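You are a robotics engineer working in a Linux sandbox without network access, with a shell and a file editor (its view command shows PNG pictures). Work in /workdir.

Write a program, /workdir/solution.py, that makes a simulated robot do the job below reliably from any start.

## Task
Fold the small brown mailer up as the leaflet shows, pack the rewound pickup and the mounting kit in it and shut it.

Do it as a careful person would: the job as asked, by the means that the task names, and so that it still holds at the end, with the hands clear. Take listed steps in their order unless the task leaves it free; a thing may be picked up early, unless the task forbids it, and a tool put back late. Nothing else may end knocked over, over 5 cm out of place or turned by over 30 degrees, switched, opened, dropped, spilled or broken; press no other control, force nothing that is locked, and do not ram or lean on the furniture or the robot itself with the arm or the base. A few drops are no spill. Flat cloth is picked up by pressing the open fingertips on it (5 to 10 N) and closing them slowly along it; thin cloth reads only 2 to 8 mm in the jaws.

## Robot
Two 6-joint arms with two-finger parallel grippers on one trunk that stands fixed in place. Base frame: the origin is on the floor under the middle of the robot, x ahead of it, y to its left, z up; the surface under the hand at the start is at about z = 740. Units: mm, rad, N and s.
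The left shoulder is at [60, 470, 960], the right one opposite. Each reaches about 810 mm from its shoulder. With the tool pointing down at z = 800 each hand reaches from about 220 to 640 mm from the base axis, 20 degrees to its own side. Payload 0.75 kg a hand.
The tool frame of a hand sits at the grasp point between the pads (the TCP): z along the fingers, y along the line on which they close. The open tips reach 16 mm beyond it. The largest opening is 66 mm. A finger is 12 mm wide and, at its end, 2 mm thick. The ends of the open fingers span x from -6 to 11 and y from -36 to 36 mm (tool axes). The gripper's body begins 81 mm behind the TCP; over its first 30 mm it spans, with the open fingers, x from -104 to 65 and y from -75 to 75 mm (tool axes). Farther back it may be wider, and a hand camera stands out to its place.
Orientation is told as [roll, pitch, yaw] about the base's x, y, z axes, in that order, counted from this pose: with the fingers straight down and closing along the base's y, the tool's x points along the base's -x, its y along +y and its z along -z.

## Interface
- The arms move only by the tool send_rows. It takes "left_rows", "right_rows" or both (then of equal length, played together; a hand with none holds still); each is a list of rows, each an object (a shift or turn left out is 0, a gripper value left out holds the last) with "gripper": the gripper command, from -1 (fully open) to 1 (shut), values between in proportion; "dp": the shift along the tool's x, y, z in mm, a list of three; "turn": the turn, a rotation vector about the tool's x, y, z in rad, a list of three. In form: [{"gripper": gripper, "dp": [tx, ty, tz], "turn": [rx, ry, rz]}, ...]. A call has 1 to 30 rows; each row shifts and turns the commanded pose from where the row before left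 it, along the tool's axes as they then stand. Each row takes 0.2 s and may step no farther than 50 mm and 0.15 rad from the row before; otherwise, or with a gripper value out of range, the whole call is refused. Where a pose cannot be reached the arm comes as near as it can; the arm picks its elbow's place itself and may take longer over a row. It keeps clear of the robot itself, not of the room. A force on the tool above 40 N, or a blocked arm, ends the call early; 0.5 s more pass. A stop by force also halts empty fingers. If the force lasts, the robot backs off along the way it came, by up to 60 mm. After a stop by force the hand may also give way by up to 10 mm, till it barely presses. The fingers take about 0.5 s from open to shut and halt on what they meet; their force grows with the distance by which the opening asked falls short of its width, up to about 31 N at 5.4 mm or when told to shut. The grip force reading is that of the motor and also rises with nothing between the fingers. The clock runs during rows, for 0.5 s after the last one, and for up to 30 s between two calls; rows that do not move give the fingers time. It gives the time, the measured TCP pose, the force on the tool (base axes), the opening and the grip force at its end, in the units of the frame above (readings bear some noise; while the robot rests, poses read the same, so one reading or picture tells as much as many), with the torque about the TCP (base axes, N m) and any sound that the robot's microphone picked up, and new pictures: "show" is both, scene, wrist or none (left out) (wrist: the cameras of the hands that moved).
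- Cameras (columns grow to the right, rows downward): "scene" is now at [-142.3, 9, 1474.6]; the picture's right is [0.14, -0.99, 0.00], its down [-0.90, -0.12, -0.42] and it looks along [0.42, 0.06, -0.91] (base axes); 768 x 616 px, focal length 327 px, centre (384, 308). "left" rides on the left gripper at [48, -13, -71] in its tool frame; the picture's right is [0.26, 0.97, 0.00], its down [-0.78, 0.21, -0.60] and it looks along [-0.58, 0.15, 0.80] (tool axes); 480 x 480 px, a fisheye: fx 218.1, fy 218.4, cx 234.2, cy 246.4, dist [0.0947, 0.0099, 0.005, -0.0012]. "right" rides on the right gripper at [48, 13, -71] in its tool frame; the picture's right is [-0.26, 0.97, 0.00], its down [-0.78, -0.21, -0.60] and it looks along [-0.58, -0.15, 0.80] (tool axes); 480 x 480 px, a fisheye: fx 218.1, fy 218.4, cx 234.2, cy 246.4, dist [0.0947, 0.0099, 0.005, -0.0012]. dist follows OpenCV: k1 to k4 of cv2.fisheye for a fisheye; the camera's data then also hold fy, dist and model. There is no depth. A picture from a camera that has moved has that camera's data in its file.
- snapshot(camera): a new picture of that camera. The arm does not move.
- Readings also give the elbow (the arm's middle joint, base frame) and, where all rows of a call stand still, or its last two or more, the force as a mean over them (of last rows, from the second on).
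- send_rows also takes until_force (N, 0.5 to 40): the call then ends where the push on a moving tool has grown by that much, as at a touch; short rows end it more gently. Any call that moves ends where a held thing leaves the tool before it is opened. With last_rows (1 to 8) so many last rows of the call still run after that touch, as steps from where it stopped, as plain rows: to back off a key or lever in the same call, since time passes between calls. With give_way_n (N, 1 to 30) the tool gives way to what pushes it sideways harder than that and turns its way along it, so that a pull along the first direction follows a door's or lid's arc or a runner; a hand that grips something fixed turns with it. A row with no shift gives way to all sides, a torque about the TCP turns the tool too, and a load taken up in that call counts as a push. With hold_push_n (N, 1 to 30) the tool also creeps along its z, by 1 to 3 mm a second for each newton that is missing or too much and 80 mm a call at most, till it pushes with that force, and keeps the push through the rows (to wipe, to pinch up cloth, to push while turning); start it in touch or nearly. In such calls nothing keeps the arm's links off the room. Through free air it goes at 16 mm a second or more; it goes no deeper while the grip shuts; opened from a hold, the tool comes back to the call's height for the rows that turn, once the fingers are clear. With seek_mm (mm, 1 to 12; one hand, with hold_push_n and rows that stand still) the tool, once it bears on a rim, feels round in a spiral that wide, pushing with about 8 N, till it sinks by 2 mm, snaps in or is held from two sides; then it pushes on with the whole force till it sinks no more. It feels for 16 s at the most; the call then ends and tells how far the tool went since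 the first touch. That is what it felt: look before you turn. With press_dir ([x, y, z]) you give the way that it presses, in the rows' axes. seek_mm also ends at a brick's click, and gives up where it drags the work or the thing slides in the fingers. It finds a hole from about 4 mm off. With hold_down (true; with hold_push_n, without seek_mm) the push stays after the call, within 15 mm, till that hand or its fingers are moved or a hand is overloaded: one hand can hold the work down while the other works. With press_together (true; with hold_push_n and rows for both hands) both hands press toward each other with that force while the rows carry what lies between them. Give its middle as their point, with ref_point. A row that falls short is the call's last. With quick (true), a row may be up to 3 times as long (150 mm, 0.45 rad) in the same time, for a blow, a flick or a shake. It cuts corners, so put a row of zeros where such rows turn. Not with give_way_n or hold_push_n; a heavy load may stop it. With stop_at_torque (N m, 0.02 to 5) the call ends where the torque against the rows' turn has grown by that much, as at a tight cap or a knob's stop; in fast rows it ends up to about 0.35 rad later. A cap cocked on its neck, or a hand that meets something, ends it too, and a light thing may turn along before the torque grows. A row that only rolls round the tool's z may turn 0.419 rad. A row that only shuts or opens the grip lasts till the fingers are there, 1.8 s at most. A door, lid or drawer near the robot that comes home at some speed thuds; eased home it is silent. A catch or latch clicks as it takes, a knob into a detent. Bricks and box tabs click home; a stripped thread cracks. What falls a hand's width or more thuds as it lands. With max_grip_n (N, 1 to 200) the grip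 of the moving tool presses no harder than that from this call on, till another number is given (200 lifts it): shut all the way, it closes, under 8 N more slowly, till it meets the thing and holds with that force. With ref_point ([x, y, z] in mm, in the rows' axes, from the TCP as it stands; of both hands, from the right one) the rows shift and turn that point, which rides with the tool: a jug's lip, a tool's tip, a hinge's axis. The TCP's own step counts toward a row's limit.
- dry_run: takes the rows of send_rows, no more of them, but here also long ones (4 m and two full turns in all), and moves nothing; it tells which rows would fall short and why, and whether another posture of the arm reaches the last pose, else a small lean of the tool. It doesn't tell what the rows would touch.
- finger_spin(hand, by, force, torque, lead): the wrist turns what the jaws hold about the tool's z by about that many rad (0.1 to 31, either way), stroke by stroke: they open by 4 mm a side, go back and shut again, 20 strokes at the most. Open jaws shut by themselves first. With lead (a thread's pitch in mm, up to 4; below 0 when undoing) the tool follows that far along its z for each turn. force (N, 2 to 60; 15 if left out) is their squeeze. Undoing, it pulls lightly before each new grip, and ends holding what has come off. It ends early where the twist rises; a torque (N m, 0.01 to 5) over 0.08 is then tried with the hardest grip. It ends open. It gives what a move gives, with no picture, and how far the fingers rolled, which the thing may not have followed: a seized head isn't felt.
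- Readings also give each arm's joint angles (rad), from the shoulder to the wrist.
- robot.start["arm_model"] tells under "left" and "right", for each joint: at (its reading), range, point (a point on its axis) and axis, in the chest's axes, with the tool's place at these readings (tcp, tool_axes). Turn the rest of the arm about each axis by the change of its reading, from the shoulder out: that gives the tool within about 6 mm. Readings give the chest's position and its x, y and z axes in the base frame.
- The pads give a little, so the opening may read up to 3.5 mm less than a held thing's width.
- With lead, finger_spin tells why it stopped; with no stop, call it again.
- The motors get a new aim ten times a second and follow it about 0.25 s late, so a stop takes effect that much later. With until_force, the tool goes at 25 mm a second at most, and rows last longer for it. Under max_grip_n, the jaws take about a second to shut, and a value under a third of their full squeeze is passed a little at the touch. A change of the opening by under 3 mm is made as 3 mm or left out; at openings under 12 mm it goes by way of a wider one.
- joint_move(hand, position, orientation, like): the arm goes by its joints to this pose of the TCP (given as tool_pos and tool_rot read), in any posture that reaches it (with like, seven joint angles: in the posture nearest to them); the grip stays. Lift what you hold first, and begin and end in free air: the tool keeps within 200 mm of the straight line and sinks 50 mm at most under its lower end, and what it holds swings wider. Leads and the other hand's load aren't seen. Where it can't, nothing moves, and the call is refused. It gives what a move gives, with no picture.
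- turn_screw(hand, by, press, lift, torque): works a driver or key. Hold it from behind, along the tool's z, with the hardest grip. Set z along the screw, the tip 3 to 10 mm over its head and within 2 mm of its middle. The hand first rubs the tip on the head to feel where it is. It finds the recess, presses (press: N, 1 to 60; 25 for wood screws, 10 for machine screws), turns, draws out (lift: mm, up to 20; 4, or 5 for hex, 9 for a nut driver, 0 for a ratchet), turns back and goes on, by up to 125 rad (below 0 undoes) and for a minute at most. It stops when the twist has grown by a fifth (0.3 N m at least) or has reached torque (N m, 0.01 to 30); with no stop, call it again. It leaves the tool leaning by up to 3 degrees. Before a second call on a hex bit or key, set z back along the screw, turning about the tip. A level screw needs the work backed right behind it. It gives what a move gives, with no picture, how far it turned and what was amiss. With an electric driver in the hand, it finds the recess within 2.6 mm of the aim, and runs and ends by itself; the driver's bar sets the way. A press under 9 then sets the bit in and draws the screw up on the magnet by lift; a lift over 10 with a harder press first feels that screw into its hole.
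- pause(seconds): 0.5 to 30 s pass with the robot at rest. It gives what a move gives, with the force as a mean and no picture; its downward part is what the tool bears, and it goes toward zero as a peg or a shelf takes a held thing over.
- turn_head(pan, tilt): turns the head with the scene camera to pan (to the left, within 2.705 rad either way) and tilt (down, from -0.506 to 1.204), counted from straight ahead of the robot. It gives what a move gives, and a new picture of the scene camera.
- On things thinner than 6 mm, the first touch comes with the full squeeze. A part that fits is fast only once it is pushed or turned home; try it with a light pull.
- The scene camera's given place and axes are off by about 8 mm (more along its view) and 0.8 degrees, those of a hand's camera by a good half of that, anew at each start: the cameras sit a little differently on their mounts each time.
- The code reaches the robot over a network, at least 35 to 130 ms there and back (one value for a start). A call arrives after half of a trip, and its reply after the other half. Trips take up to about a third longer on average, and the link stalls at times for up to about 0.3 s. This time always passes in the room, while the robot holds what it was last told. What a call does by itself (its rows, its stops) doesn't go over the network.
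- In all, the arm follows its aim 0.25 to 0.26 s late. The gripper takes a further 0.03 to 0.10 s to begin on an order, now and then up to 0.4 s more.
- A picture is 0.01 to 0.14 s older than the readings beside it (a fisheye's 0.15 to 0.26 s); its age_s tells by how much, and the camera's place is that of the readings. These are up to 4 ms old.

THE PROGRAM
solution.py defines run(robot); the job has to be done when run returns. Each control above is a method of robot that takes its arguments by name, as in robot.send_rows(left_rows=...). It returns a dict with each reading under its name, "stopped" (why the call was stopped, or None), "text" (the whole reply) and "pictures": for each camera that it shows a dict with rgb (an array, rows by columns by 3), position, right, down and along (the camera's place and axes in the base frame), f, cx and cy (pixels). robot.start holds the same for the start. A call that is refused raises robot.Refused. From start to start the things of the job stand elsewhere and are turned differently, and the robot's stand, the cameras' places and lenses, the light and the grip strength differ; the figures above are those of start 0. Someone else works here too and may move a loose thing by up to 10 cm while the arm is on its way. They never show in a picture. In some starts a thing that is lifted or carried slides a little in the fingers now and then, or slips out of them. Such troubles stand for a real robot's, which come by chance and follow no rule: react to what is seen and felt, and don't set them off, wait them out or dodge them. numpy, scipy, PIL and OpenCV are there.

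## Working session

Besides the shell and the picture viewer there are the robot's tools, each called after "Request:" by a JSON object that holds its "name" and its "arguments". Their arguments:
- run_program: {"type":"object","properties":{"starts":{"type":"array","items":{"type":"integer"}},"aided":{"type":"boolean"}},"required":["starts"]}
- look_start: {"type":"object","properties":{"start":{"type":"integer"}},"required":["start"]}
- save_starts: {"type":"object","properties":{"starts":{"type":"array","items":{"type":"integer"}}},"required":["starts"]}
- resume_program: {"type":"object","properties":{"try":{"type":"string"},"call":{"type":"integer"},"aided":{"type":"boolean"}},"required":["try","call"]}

Start 0 reads:
time: 0.0
left_tool_pos: [422.7, 295.4, 1006.0]
left_tool_rot: [0.007, 0.011, -0.002]
left_contact_force: [0.2, -0.9, 0.2]
left_moment: [0.02, 0.05, 0.0]
left_opening: 66.0
left_gripper_force: 0.1
left_joint angles: [0.449, 0.164, 0.0, 1.541, -0.002, 1.449, 0.447]
left_elbow: [157.0, 422.9, 1246.1]
right_tool_pos: [280.6, -72.8, 1039.4]
right_tool_rot: [-0.011, 0.009, 0.003]
right_contact_force: [0.4, 0.7, 0.4]
right_moment: [-0.01, 0.04, 0.02]
right_opening: 66.0
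right_gripper_force: 0.1
right_joint angles: [1.063, 0.344, 0.0, 1.169, 0.003, 1.641, 1.059]
right_elbow: [137.1, -332.0, 1222.0]
chest position: [-0.1, 0.1, 960.0]
chest axes: [[1.0, 0.0, 0.0], [0.0, 1.0, 0.0], [0.0, 0.0, 1.0]]
head pan, tilt: [0.138, 1.133]
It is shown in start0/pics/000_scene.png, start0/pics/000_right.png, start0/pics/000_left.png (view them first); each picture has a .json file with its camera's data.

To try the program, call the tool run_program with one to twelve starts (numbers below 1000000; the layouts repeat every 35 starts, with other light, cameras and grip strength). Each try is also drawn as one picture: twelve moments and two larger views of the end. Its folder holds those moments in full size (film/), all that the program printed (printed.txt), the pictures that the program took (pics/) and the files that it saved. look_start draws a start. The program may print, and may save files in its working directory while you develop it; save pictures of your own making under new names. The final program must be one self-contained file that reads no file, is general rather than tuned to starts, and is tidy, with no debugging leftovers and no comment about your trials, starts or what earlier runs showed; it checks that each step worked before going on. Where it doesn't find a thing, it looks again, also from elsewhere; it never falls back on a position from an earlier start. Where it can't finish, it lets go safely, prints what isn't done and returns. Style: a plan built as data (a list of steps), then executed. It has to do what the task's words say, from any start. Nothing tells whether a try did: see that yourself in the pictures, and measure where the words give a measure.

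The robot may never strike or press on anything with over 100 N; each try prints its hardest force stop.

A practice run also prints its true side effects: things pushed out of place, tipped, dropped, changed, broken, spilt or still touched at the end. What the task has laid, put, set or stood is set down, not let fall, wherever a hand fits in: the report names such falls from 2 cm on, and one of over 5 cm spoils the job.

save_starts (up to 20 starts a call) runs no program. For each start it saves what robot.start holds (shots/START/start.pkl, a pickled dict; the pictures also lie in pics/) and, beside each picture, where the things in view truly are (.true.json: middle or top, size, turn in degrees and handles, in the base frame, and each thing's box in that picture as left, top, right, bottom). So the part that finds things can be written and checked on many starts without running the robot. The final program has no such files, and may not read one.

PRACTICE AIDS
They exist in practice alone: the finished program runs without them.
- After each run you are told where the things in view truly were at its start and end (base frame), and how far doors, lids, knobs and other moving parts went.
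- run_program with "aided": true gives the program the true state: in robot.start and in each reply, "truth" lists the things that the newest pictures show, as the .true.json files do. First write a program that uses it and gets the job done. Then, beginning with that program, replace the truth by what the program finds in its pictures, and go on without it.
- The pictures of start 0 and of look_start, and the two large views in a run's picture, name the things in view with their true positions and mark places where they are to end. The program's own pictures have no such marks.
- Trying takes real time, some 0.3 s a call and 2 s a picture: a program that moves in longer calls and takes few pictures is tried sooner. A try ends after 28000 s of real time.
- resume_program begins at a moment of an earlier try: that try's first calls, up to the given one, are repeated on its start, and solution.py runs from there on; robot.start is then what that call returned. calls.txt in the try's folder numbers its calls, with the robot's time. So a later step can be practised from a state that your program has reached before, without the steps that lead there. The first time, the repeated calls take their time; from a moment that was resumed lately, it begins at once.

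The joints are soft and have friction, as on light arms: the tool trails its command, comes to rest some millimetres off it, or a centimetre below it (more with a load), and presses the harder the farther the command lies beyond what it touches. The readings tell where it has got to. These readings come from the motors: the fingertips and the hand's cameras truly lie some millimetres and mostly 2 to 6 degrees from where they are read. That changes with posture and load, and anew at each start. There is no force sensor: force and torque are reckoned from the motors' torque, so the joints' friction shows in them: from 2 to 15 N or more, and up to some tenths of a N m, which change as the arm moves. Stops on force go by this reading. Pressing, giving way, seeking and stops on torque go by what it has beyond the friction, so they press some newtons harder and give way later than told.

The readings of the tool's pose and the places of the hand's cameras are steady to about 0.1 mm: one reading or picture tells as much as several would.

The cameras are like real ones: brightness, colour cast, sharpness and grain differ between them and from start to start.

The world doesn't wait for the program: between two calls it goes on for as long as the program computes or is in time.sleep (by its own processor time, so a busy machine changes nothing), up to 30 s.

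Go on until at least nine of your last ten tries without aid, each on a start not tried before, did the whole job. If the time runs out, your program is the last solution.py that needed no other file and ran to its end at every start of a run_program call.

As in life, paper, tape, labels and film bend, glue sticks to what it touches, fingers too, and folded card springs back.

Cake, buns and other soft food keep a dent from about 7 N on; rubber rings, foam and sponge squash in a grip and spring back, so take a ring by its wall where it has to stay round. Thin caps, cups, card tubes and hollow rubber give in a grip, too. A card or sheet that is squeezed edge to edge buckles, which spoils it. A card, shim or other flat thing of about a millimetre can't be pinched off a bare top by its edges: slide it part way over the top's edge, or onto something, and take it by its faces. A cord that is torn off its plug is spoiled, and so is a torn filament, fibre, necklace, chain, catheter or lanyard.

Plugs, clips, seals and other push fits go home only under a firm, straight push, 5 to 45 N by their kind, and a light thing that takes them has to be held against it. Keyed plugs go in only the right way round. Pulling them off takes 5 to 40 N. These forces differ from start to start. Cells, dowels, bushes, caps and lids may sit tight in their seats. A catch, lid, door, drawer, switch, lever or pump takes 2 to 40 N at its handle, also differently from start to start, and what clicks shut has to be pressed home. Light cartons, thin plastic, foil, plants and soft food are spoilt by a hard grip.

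```bash
cd /workdir && ls -laR . | head -50 && cat start0/pics/*.json; nproc; python3 -c "import cv2, numpy, scipy; print(cv2.__version__, numpy.__version__, scipy.__version__)"; pip list 2>/dev/null
```

```text
.:
total 16
drwxr-xr-x  4 agent agent 4096 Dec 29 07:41 .
drwxr-xr-x 22 root  root  4096 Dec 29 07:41 ..
drwxr-xr-x  2 agent agent 4096 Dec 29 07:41 pics
drwxr-xr-x  3 agent agent 4096 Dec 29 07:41 start0

./pics:
total 8
drwxr-xr-x 2 agent agent 4096 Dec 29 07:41 .
drwxr-xr-x 4 agent agent 4096 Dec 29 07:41 ..

./start0:
total 12
drwxr-xr-x 3 agent agent 4096 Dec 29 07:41 .
drwxr-xr-x 4 agent agent 4096 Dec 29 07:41 ..
drwxr-xr-x 2 agent agent 4096 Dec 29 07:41 pics

./start0/pics:
total 1352
drwxr-xr-x 2 agent agent   4096 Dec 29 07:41 .
drwxr-xr-x 3 agent agent   4096 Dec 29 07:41 ..
-rw-r--r-- 1 agent agent    270 Jan  1  1970 000_left.json
-rw-r--r-- 1 agent agent 359607 Jan  1  1970 000_left.png
-rw-r--r-- 1 agent agent    270 Jan  1  1970 000_right.json
-rw-r--r-- 1 agent agent 316923 Jan  1  1970 000_right.png
-rw-r--r-- 1 agent agent    195 Jan  1  1970 000_scene.json
-rw-r--r-- 1 agent agent 681871 Jan  1  1970 000_scene.png
{"position": [376.0, 281.2, 1076.4], "right": [-0.2542, 0.9671, 0.0077], "down": [0.7818, 0.2008, 0.5902], "along": [0.5694, 0.156, -0.8071], "f": 218.1, "cx": 234.2, "cy": 246.4, "fy": 218.4, "dist": [0.0947, 0.0099, 0.005, -0.0012], "model": "fisheye", "age_s": 0.214}{"position": [234.4, -58.9, 1110.5], "right": [0.2529, 0.9674, -0.0135], "down": [0.781, -0.196, 0.5929], "along": [0.571, -0.1605, -0.8052], "f": 218.1, "cx": 234.2, "cy": 246.4, "fy": 218.4, "dist": [0.0947, 0.0099, 0.005, -0.0012], "model": "fisheye", "age_s": 0.223}{"position": [-142.3, 9.0, 1474.6], "right": [0.1375, -0.9905, 0.0], "down": [-0.8969, -0.1245, -0.4244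], "along": [0.4204, 0.0584, -0.9055], "f": 326.6, "cx": 384.0, "cy": 308.0, "age_s": 0.042}2
4.12.0 2.3.5 1.16.1
```

View /workdir/start0/pics/000_scene.png

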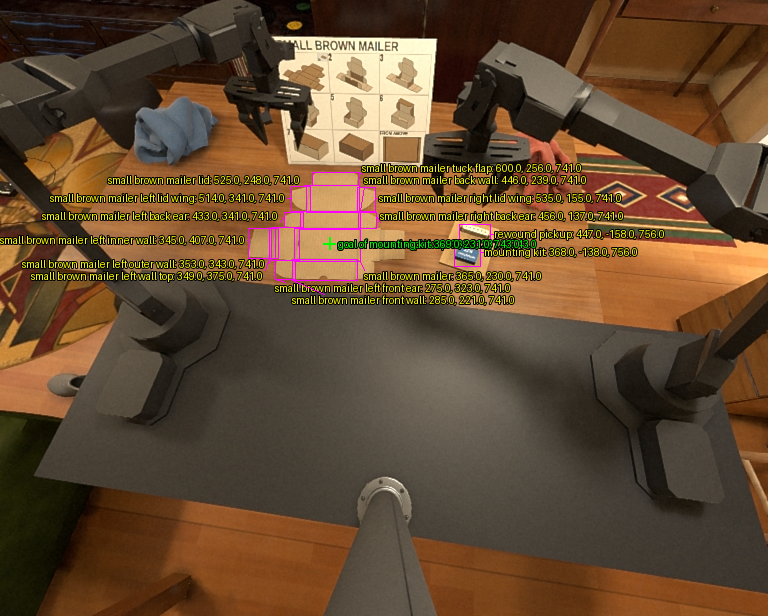

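View /workdir/start0/pics/000_right.png

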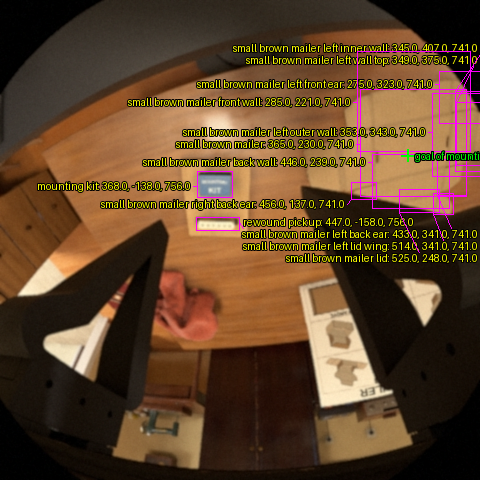

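View /workdir/start0/pics/000_left.png

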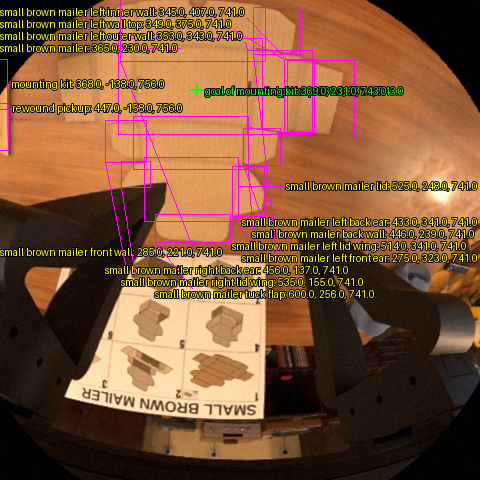

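Request:
{"name": "save_starts", "arguments": {"starts": [0,1,2,3,4,5,6,7,8,9,10,11,12,13,14,15,16,17,18,19]}}

```text
shots/0: start.pkl, pics/000_scene.true.json, pics/000_right.true.json, pics/000_left.true.json
shots/1: start.pkl, pics/000_scene.true.json, pics/000_right.true.json, pics/000_left.true.json
shots/2: start.pkl, pics/000_scene.true.json, pics/000_right.true.json, pics/000_left.true.json
shots/3: start.pkl, pics/000_scene.true.json, pics/000_right.true.json, pics/000_left.true.json
shots/4: start.pkl, pics/000_scene.true.json, pics/000_right.true.json, pics/000_left.true.json
shots/5: start.pkl, pics/000_scene.true.json, pics/000_right.true.json, pics/000_left.true.json
shots/6: start.pkl, pics/000_scene.true.json, pics/000_right.true.json, pics/000_left.true.json
shots/7: start.pkl, pics/000_scene.true.json, pics/000_right.true.json, pics/000_left.true.json
shots/8: start.pkl, pics/000_scene.true.json, pics/000_right.true.json, pics/000_left.true.json
shots/9: start.pkl, pics/000_scene.true.json, pics/000_right.true.json, pics/000_left.true.json
shots/10: start.pkl, pics/000_scene.true.json, pics/000_right.true.json, pics/000_left.true.json
shots/11: start.pkl, pics/000_scene.true.json, pics/000_right.true.json, pics/000_left.true.json
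shots/12: start.pkl, pics/000_scene.true.json, pics/000_right.true.json, pics/000_left.true.json
shots/13: start.pkl, pics/000_scene.true.json, pics/000_right.true.json, pics/000_left.true.json
shots/14: start.pkl, pics/000_scene.true.json, pics/000_right.true.json, pics/000_left.true.json
shots/15: start.pkl, pics/000_scene.true.json, pics/000_right.true.json, pics/000_left.true.json
shots/16: start.pkl, pics/000_scene.true.json, pics/000_right.true.json, pics/000_left.true.json
shots/17: start.pkl, pics/000_scene.true.json, pics/000_right.true.json, pics/000_left.true.json
shots/18: start.pkl, pics/000_scene.true.json, pics/000_right.true.json, pics/000_left.true.json
shots/19: start.pkl, pics/000_scene.true.json, pics/000_right.true.json, pics/000_left.true.json
```

Request:
{"name": "save_starts", "arguments": {"starts": [20,21,22,23,24,25,26,27,28,29,30,31,32,33,34]}}

```text
shots/20: start.pkl, pics/000_scene.true.json, pics/000_right.true.json, pics/000_left.true.json
shots/21: start.pkl, pics/000_scene.true.json, pics/000_right.true.json, pics/000_left.true.json
shots/22: start.pkl, pics/000_scene.true.json, pics/000_right.true.json, pics/000_left.true.json
shots/23: start.pkl, pics/000_scene.true.json, pics/000_right.true.json, pics/000_left.true.json
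shots/24: start.pkl, pics/000_scene.true.json, pics/000_right.true.json, pics/000_left.true.json
shots/25: start.pkl, pics/000_scene.true.json, pics/000_right.true.json, pics/000_left.true.json
shots/26: start.pkl, pics/000_scene.true.json, pics/000_right.true.json, pics/000_left.true.json
shots/27: start.pkl, pics/000_scene.true.json, pics/000_right.true.json, pics/000_left.true.json
shots/28: start.pkl, pics/000_scene.true.json, pics/000_right.true.json, pics/000_left.true.json
shots/29: start.pkl, pics/000_scene.true.json, pics/000_right.true.json, pics/000_left.true.json
shots/30: start.pkl, pics/000_scene.true.json, pics/000_right.true.json, pics/000_left.true.json
shots/31: start.pkl, pics/000_scene.true.json, pics/000_right.true.json, pics/000_left.true.json
shots/32: start.pkl, pics/000_scene.true.json, pics/000_right.true.json, pics/000_left.true.json
shots/33: start.pkl, pics/000_scene.true.json, pics/000_right.true.json, pics/000_left.true.json
shots/34: start.pkl, pics/000_scene.true.json, pics/000_right.true.json, pics/000_left.true.json
```

```bash
cd /workdir && ls -R shots/0; cat shots/0/pics/000_scene.true.json; echo; python3 -c "
import pickle
d=pickle.load(open('shots/0/start.pkl','rb'))
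for k,v in d.items():
    if k=='pictures':
        for c,p in v.items(): print(c,{a:(b if a!='rgb' else b.shape) for a,b in p.items()})
    else: print(k,':',v)
"
```

```text
shots/0:
pics
start.pkl

shots/0/pics:
000_left.json
000_left.png
000_left.true.json
000_right.json
000_right.png
000_right.true.json
000_scene.json
000_scene.png
000_scene.true.json
{"time_s": 0.0, "things": [{"name": "small brown mailer", "centre": [365.0, 230.0, 741.0], "size": [166.0, 103.0, 3.0], "yaw": -84.0, "tilt": 0, "foot_top_z": [740.0, 743.0], "box": [294, 228, 360, 261]}, {"name": "rewound pickup", "centre": [447.0, -158.0, 756.0], "size": [84.0, 22.0, 17.0], "yaw": 76.0, "tilt": 0, "foot_top_z": [748.0, 765.0], "box": [459, 224, 490, 240]}, {"name": "small brown mailer inside", "top": [369.0, 231.0, 743.0], "size": [122.0, 76.0], "yaw": -84.0}, {"name": "mounting kit", "centre": [368.0, -138.0, 756.0], "size": [56.0, 40.0, 16.0], "yaw": 76.0, "tilt": 0, "foot_top_z": [748.0, 764.0], "box": [454, 244, 480, 266]}, {"name": "small brown mailer left back ear", "centre": [433.0, 341.0, 741.0], "handles": [[427.0, 357.0, 741.0]], "moves": "turns", "axis": [0.99, 0.11, 0.0], "pivot": [438.0, 319.0, 741.0], "now": 0.0, "shut_open": [90.0, 0.0], "box": [284, 212, 303, 227]}, {"name": "small brown mailer back wall", "centre": [446.0, 239.0, 741.0], "moves": "turns", "axis": [0.11, -0.99, 0.0], "pivot": [416.0, 236.0, 741.0], "now": -0.0, "shut_open": [90.0, 0.0], "box": [300, 211, 360, 229]}, {"name": "small brown mailer left outer wall", "centre": [353.0, 343.0, 741.0], "moves": "turns", "axis": [0.99, 0.11, 0.0], "pivot": [356.0, 313.0, 741.0], "now": -0.0, "shut_open": [90.0, 0.0], "box": [271, 227, 299, 260]}, {"name": "small brown mailer left lid wing", "centre": [514.0, 341.0, 741.0], "handles":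 [[522.0, 362.0, 741.0]], "moves": "turns", "axis": [0.99, 0.11, 0.0], "pivot": [515.0, 319.0, 741.0], "now": 0.0, "shut_open": [90.0, 0.0], "box": [291, 186, 310, 211]}, {"name": "small brown mailer left wall top", "centre": [349.0, 375.0, 741.0], "moves": "turns", "axis": [0.99, 0.11, 0.0], "pivot": [349.0, 372.0, 741.0], "now": -0.0, "shut_open": [90.0, 0.0], "box": [269, 228, 278, 258]}, {"name": "small brown mailer lid", "centre": [525.0, 248.0, 741.0], "moves": "turns", "axis": [0.11, -0.99, 0.0], "pivot": [475.0, 242.0, 741.0], "now": -0.0, "shut_open": [90.0, 0.0], "box": [306, 185, 359, 212]}, {"name": "small brown mailer left inner wall", "centre": [345.0, 407.0, 741.0], "handles": [[343.0, 428.0, 741.0]], "moves": "turns", "axis": [0.99, 0.11, 0.0], "pivot": [349.0, 378.0, 741.0], "now": -0.0, "shut_open": [90.0, 0.0], "box": [248, 228, 275, 258]}, {"name": "small brown mailer left front ear", "centre": [275.0, 323.0, 741.0], "handles": [[277.0, 340.0, 741.0]], "moves": "turns", "axis": [0.99, 0.11, 0.0], "pivot": [275.0, 301.0, 741.0], "now": -0.0, "shut_open": [90.0, 0.0], "box": [275, 260, 295, 279]}, {"name": "small brown mailer front wall", "centre": [285.0, 221.0, 741.0], "moves": "turns", "axis": [-0.11, 0.99, 0.0], "pivot": [314.0, 225.0, 741.0], "now": 0.0, "shut_open": [90.0, 0.0], "box": [292, 259, 357, 280]}, {"name": "small brown mailer right back ear", "centre": [456.0, 137.0, 741.0], "handles": [[454.0, 120.0, 741.0]], "moves": "turns", "axis": [-0.99, -0.11, 0.0], "pivot": [455.0, 160.0, 741.0], "now": 0.0, "shut_open": [90.0, 0.0], "box": [358, 212, 376, 228]}, {"name": "small brown mailer right lid wing", "centre": [535.0, 155.0, 741.0], "handles": [[548.0, 136.0, 741.0]], "moves": "turns", "axis": [-0.99, -0.11, 0.0], "pivot": [531.0, 176.0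, 741.0], "now": 0.0, "shut_open": [90.0, 0.0], "box": [357, 187, 375, 211]}, {"name": "small brown mailer tuck flap", "centre": [600.0, 256.0, 741.0], "handles": [[618.0, 258.0, 741.0]], "moves": "turns", "axis": [0.11, -0.99, 0.0], "pivot": [574.0, 254.0, 741.0], "now": -0.0, "shut_open": [90.0, 0.0], "box": [312, 172, 358, 185]}]}
stopped : None
text : time: 0.0
left_tool_pos: [422.7, 295.4, 1006.0]
left_tool_rot: [0.007, 0.011, -0.002]
left_contact_force: [0.2, -0.9, 0.2]
left_moment: [0.02, 0.05, 0.0]
left_opening: 66.0
left_gripper_force: 0.1
left_joint angles: [0.449, 0.164, 0.0, 1.541, -0.002, 1.449, 0.447]
left_elbow: [157.0, 422.9, 1246.1]
right_tool_pos: [280.6, -72.8, 1039.4]
right_tool_rot: [-0.011, 0.009, 0.003]
right_contact_force: [0.4, 0.7, 0.4]
right_moment: [-0.01, 0.04, 0.02]
right_opening: 66.0
right_gripper_force: 0.1
right_joint angles: [1.063, 0.344, 0.0, 1.169, 0.003, 1.641, 1.059]
right_elbow: [137.1, -332.0, 1222.0]
chest position: [-0.1, 0.1, 960.0]
chest axes: [[1.0, 0.0, 0.0], [0.0, 1.0, 0.0], [0.0, 0.0, 1.0]]
head pan, tilt: [0.138, 1.133]
time : 0.0
left_tool_pos : [422.7, 295.4, 1006.0]
left_tool_rot : [0.007, 0.011, -0.002]
left_contact_force : [0.2, -0.9, 0.2]
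left_moment : [0.02, 0.05, 0.0]
left_opening : 66.0
left_gripper_force : 0.1
left_joint angles : [0.449, 0.164, 0.0, 1.541, -0.002, 1.449, 0.447]
left_elbow : [157.0, 422.9, 1246.1]
right_tool_pos : [280.6, -72.8, 1039.4]
right_tool_rot : [-0.011, 0.009, 0.003]
right_contact_force : [0.4, 0.7, 0.4]
right_moment : [-0.01, 0.04, 0.02]
right_opening : 66.0
right_gripper_force : 0.1
right_joint angles : [1.063, 0.344, 0.0, 1.169, 0.003, 1.641, 1.059]
right_elbow : [137.1, -332.0, 1222.0]
chest position : [-0.1, 0.1, 960.0]
chest axes : [[1.0, 0.0, 0.0], [0.0, 1.0, 0.0], [0.0, 0.0, 1.0]]
head pan, tilt : [0.138, 1.133]
scene {'position': array([-142.3,    9. , 1474.6]), 'right': array([ 0.1375, -0.9905,  0.    ]), 'down': array([-0.8969, -0.1245, -0.4244]), 'along': array([ 0.4204,  0.0584, -0.9055]), 'f': 326.6, 'cx': 384.0, 'cy': 308.0, 'age_s': 0.042, 'rgb': (616, 768, 3)}
right {'position': array([ 234.4,  -58.9, 1110.5]), 'right': array([ 0.2529,  0.9674, -0.0135]), 'down': array([ 0.781 , -0.196 ,  0.5929]), 'along': array([ 0.571 , -0.1605, -0.8052]), 'f': 218.1, 'cx': 234.2, 'cy': 246.4, 'fy': 218.4, 'dist': array([ 0.0947,  0.0099,  0.005 , -0.0012]), 'model': 'fisheye', 'age_s': 0.223, 'rgb': (480, 480, 3)}
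left {'position': array([ 376. ,  281.2, 1076.4]), 'right': array([-0.2542,  0.9671,  0.0077]), 'down': array([0.7818, 0.2008, 0.5902]), 'along': array([ 0.5694,  0.156 , -0.8071]), 'f': 218.1, 'cx': 234.2, 'cy': 246.4, 'fy': 218.4, 'dist': array([ 0.0947,  0.0099,  0.005 , -0.0012]), 'model': 'fisheye', 'age_s': 0.214, 'rgb': (480, 480, 3)}
arm_model : {'left': {'at': [0.44925, 0.16424, 0.0, 1.54165, -0.00105, 1.44845, 0.4468], 'range': [[-3.05433, 3.05433], [-1.81514, 1.22173], [0.0, 0.0], [0.03491, 3.10669], [-3.05433, 3.05433], [-1.8326, 2.19911], [-3.05433, 3.05433]], 'point': [[60.0, 470.0, -48.0], [60.0, 470.0, 0.0], [60.0, 470.0, 0.0], [157.1, 423.2, 286.2], [335.6, 337.1, 259.3], [424.9, 294.1, 245.8], [423.7, 294.8, 141.1]], 'axis': [[0.0, 0.0, -1.0], [0.4343, 0.9008, 0.0], [0.0, 0.0, 0.0], [0.4343, 0.9008, 0.0], [-0.8926, 0.4303, 0.1346], [0.4344, 0.9007, 0.001], [0.011, -0.0064, 0.9999]], 'slides': [False, False, False, False, False, False, False], 'tcp': [422.7, 295.4, 46.1], 'tool_axes': [[-0.9999, 0.0017, 0.0102], [0.0017, 1.0, 0.0064], [-0.0102, 0.0064, -0.9999]]}, 'right': {'at': [1.06308, 0.34453, 0.0, 1.16972, 0.00279, 1.64131, 1.05924], 'range': [[-3.05433, 3.05433], [-1.81514, 1.22173], [0.0, 0.0], [0.03491, 3.10669], [-3.05433, 3.05433], [-1.8326, 2.19911], [-3.05433, 3.05433]], 'point': [[60.0, -470.0, -48.1], [60.0, -470.0, 0.0], [60.0, -470.0, 0.0], [136.5, -332.5, 262.2], [233.6, -158.0, 273.5], [282.2, -70.7, 279.2], [281.2, -71.9, 174.4]], 'axis': [[0.0, 0.0, 1.0], [-0.8738, 0.4862, 0.0], [0.0, 0.0, 0.0], [-0.8738, 0.4862, 0.0], [0.4855, 0.8724, 0.0564], [-0.8739, 0.4861, 0.0028], [-0.0093, -0.0109, -0.9999]], 'slides': [False, False, False, False, False, False, False], 'tcp': [280.4, -72.9, 79.4], 'tool_axes': [[-1.0, -0.0031, 0.0085], [-0.0032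, 0.9999, -0.0108], [-0.0085, -0.0109, -0.9999]]}}
```

```bash
cd /workdir && mkdir -p v && python3 -c "
import pickle,cv2,numpy as np
d=pickle.load(open('shots/0/start.pkl','rb'))
s=d['pictures']['scene']['rgb']
c=s[30:300,230:520]
cv2.imwrite('v/a.png',cv2.resize(c[:,:,::-1],None,fx=4,fy=4,interpolation=cv2.INTER_CUBIC))
c=d['pictures']['left']['rgb']
cv2.imwrite('v/b.png',cv2.resize(c[:,:,::-1],None,fx=2.4,fy=2.4,interpolation=cv2.INTER_CUBIC))
ims=[]
for i in range(35):
    d=pickle.load(open(f'shots/{i}/start.pkl','rb'))
    s=d['pictures']['scene']['rgb'][0:400,60:708,::-1].copy()
    cv2.putText(s,str(i),(10,30),0,1,(0,255,255),2)
    ims.append(s)
ims.append(ims[0]*0)
for k in range(3):
    cv2.imwrite(f'v/all{k}.png',np.vstack([np.hstack(ims[k*12+r*3:k*12+r*3+3]) for r in range(4)]))
"
```

```text
(no output)
```

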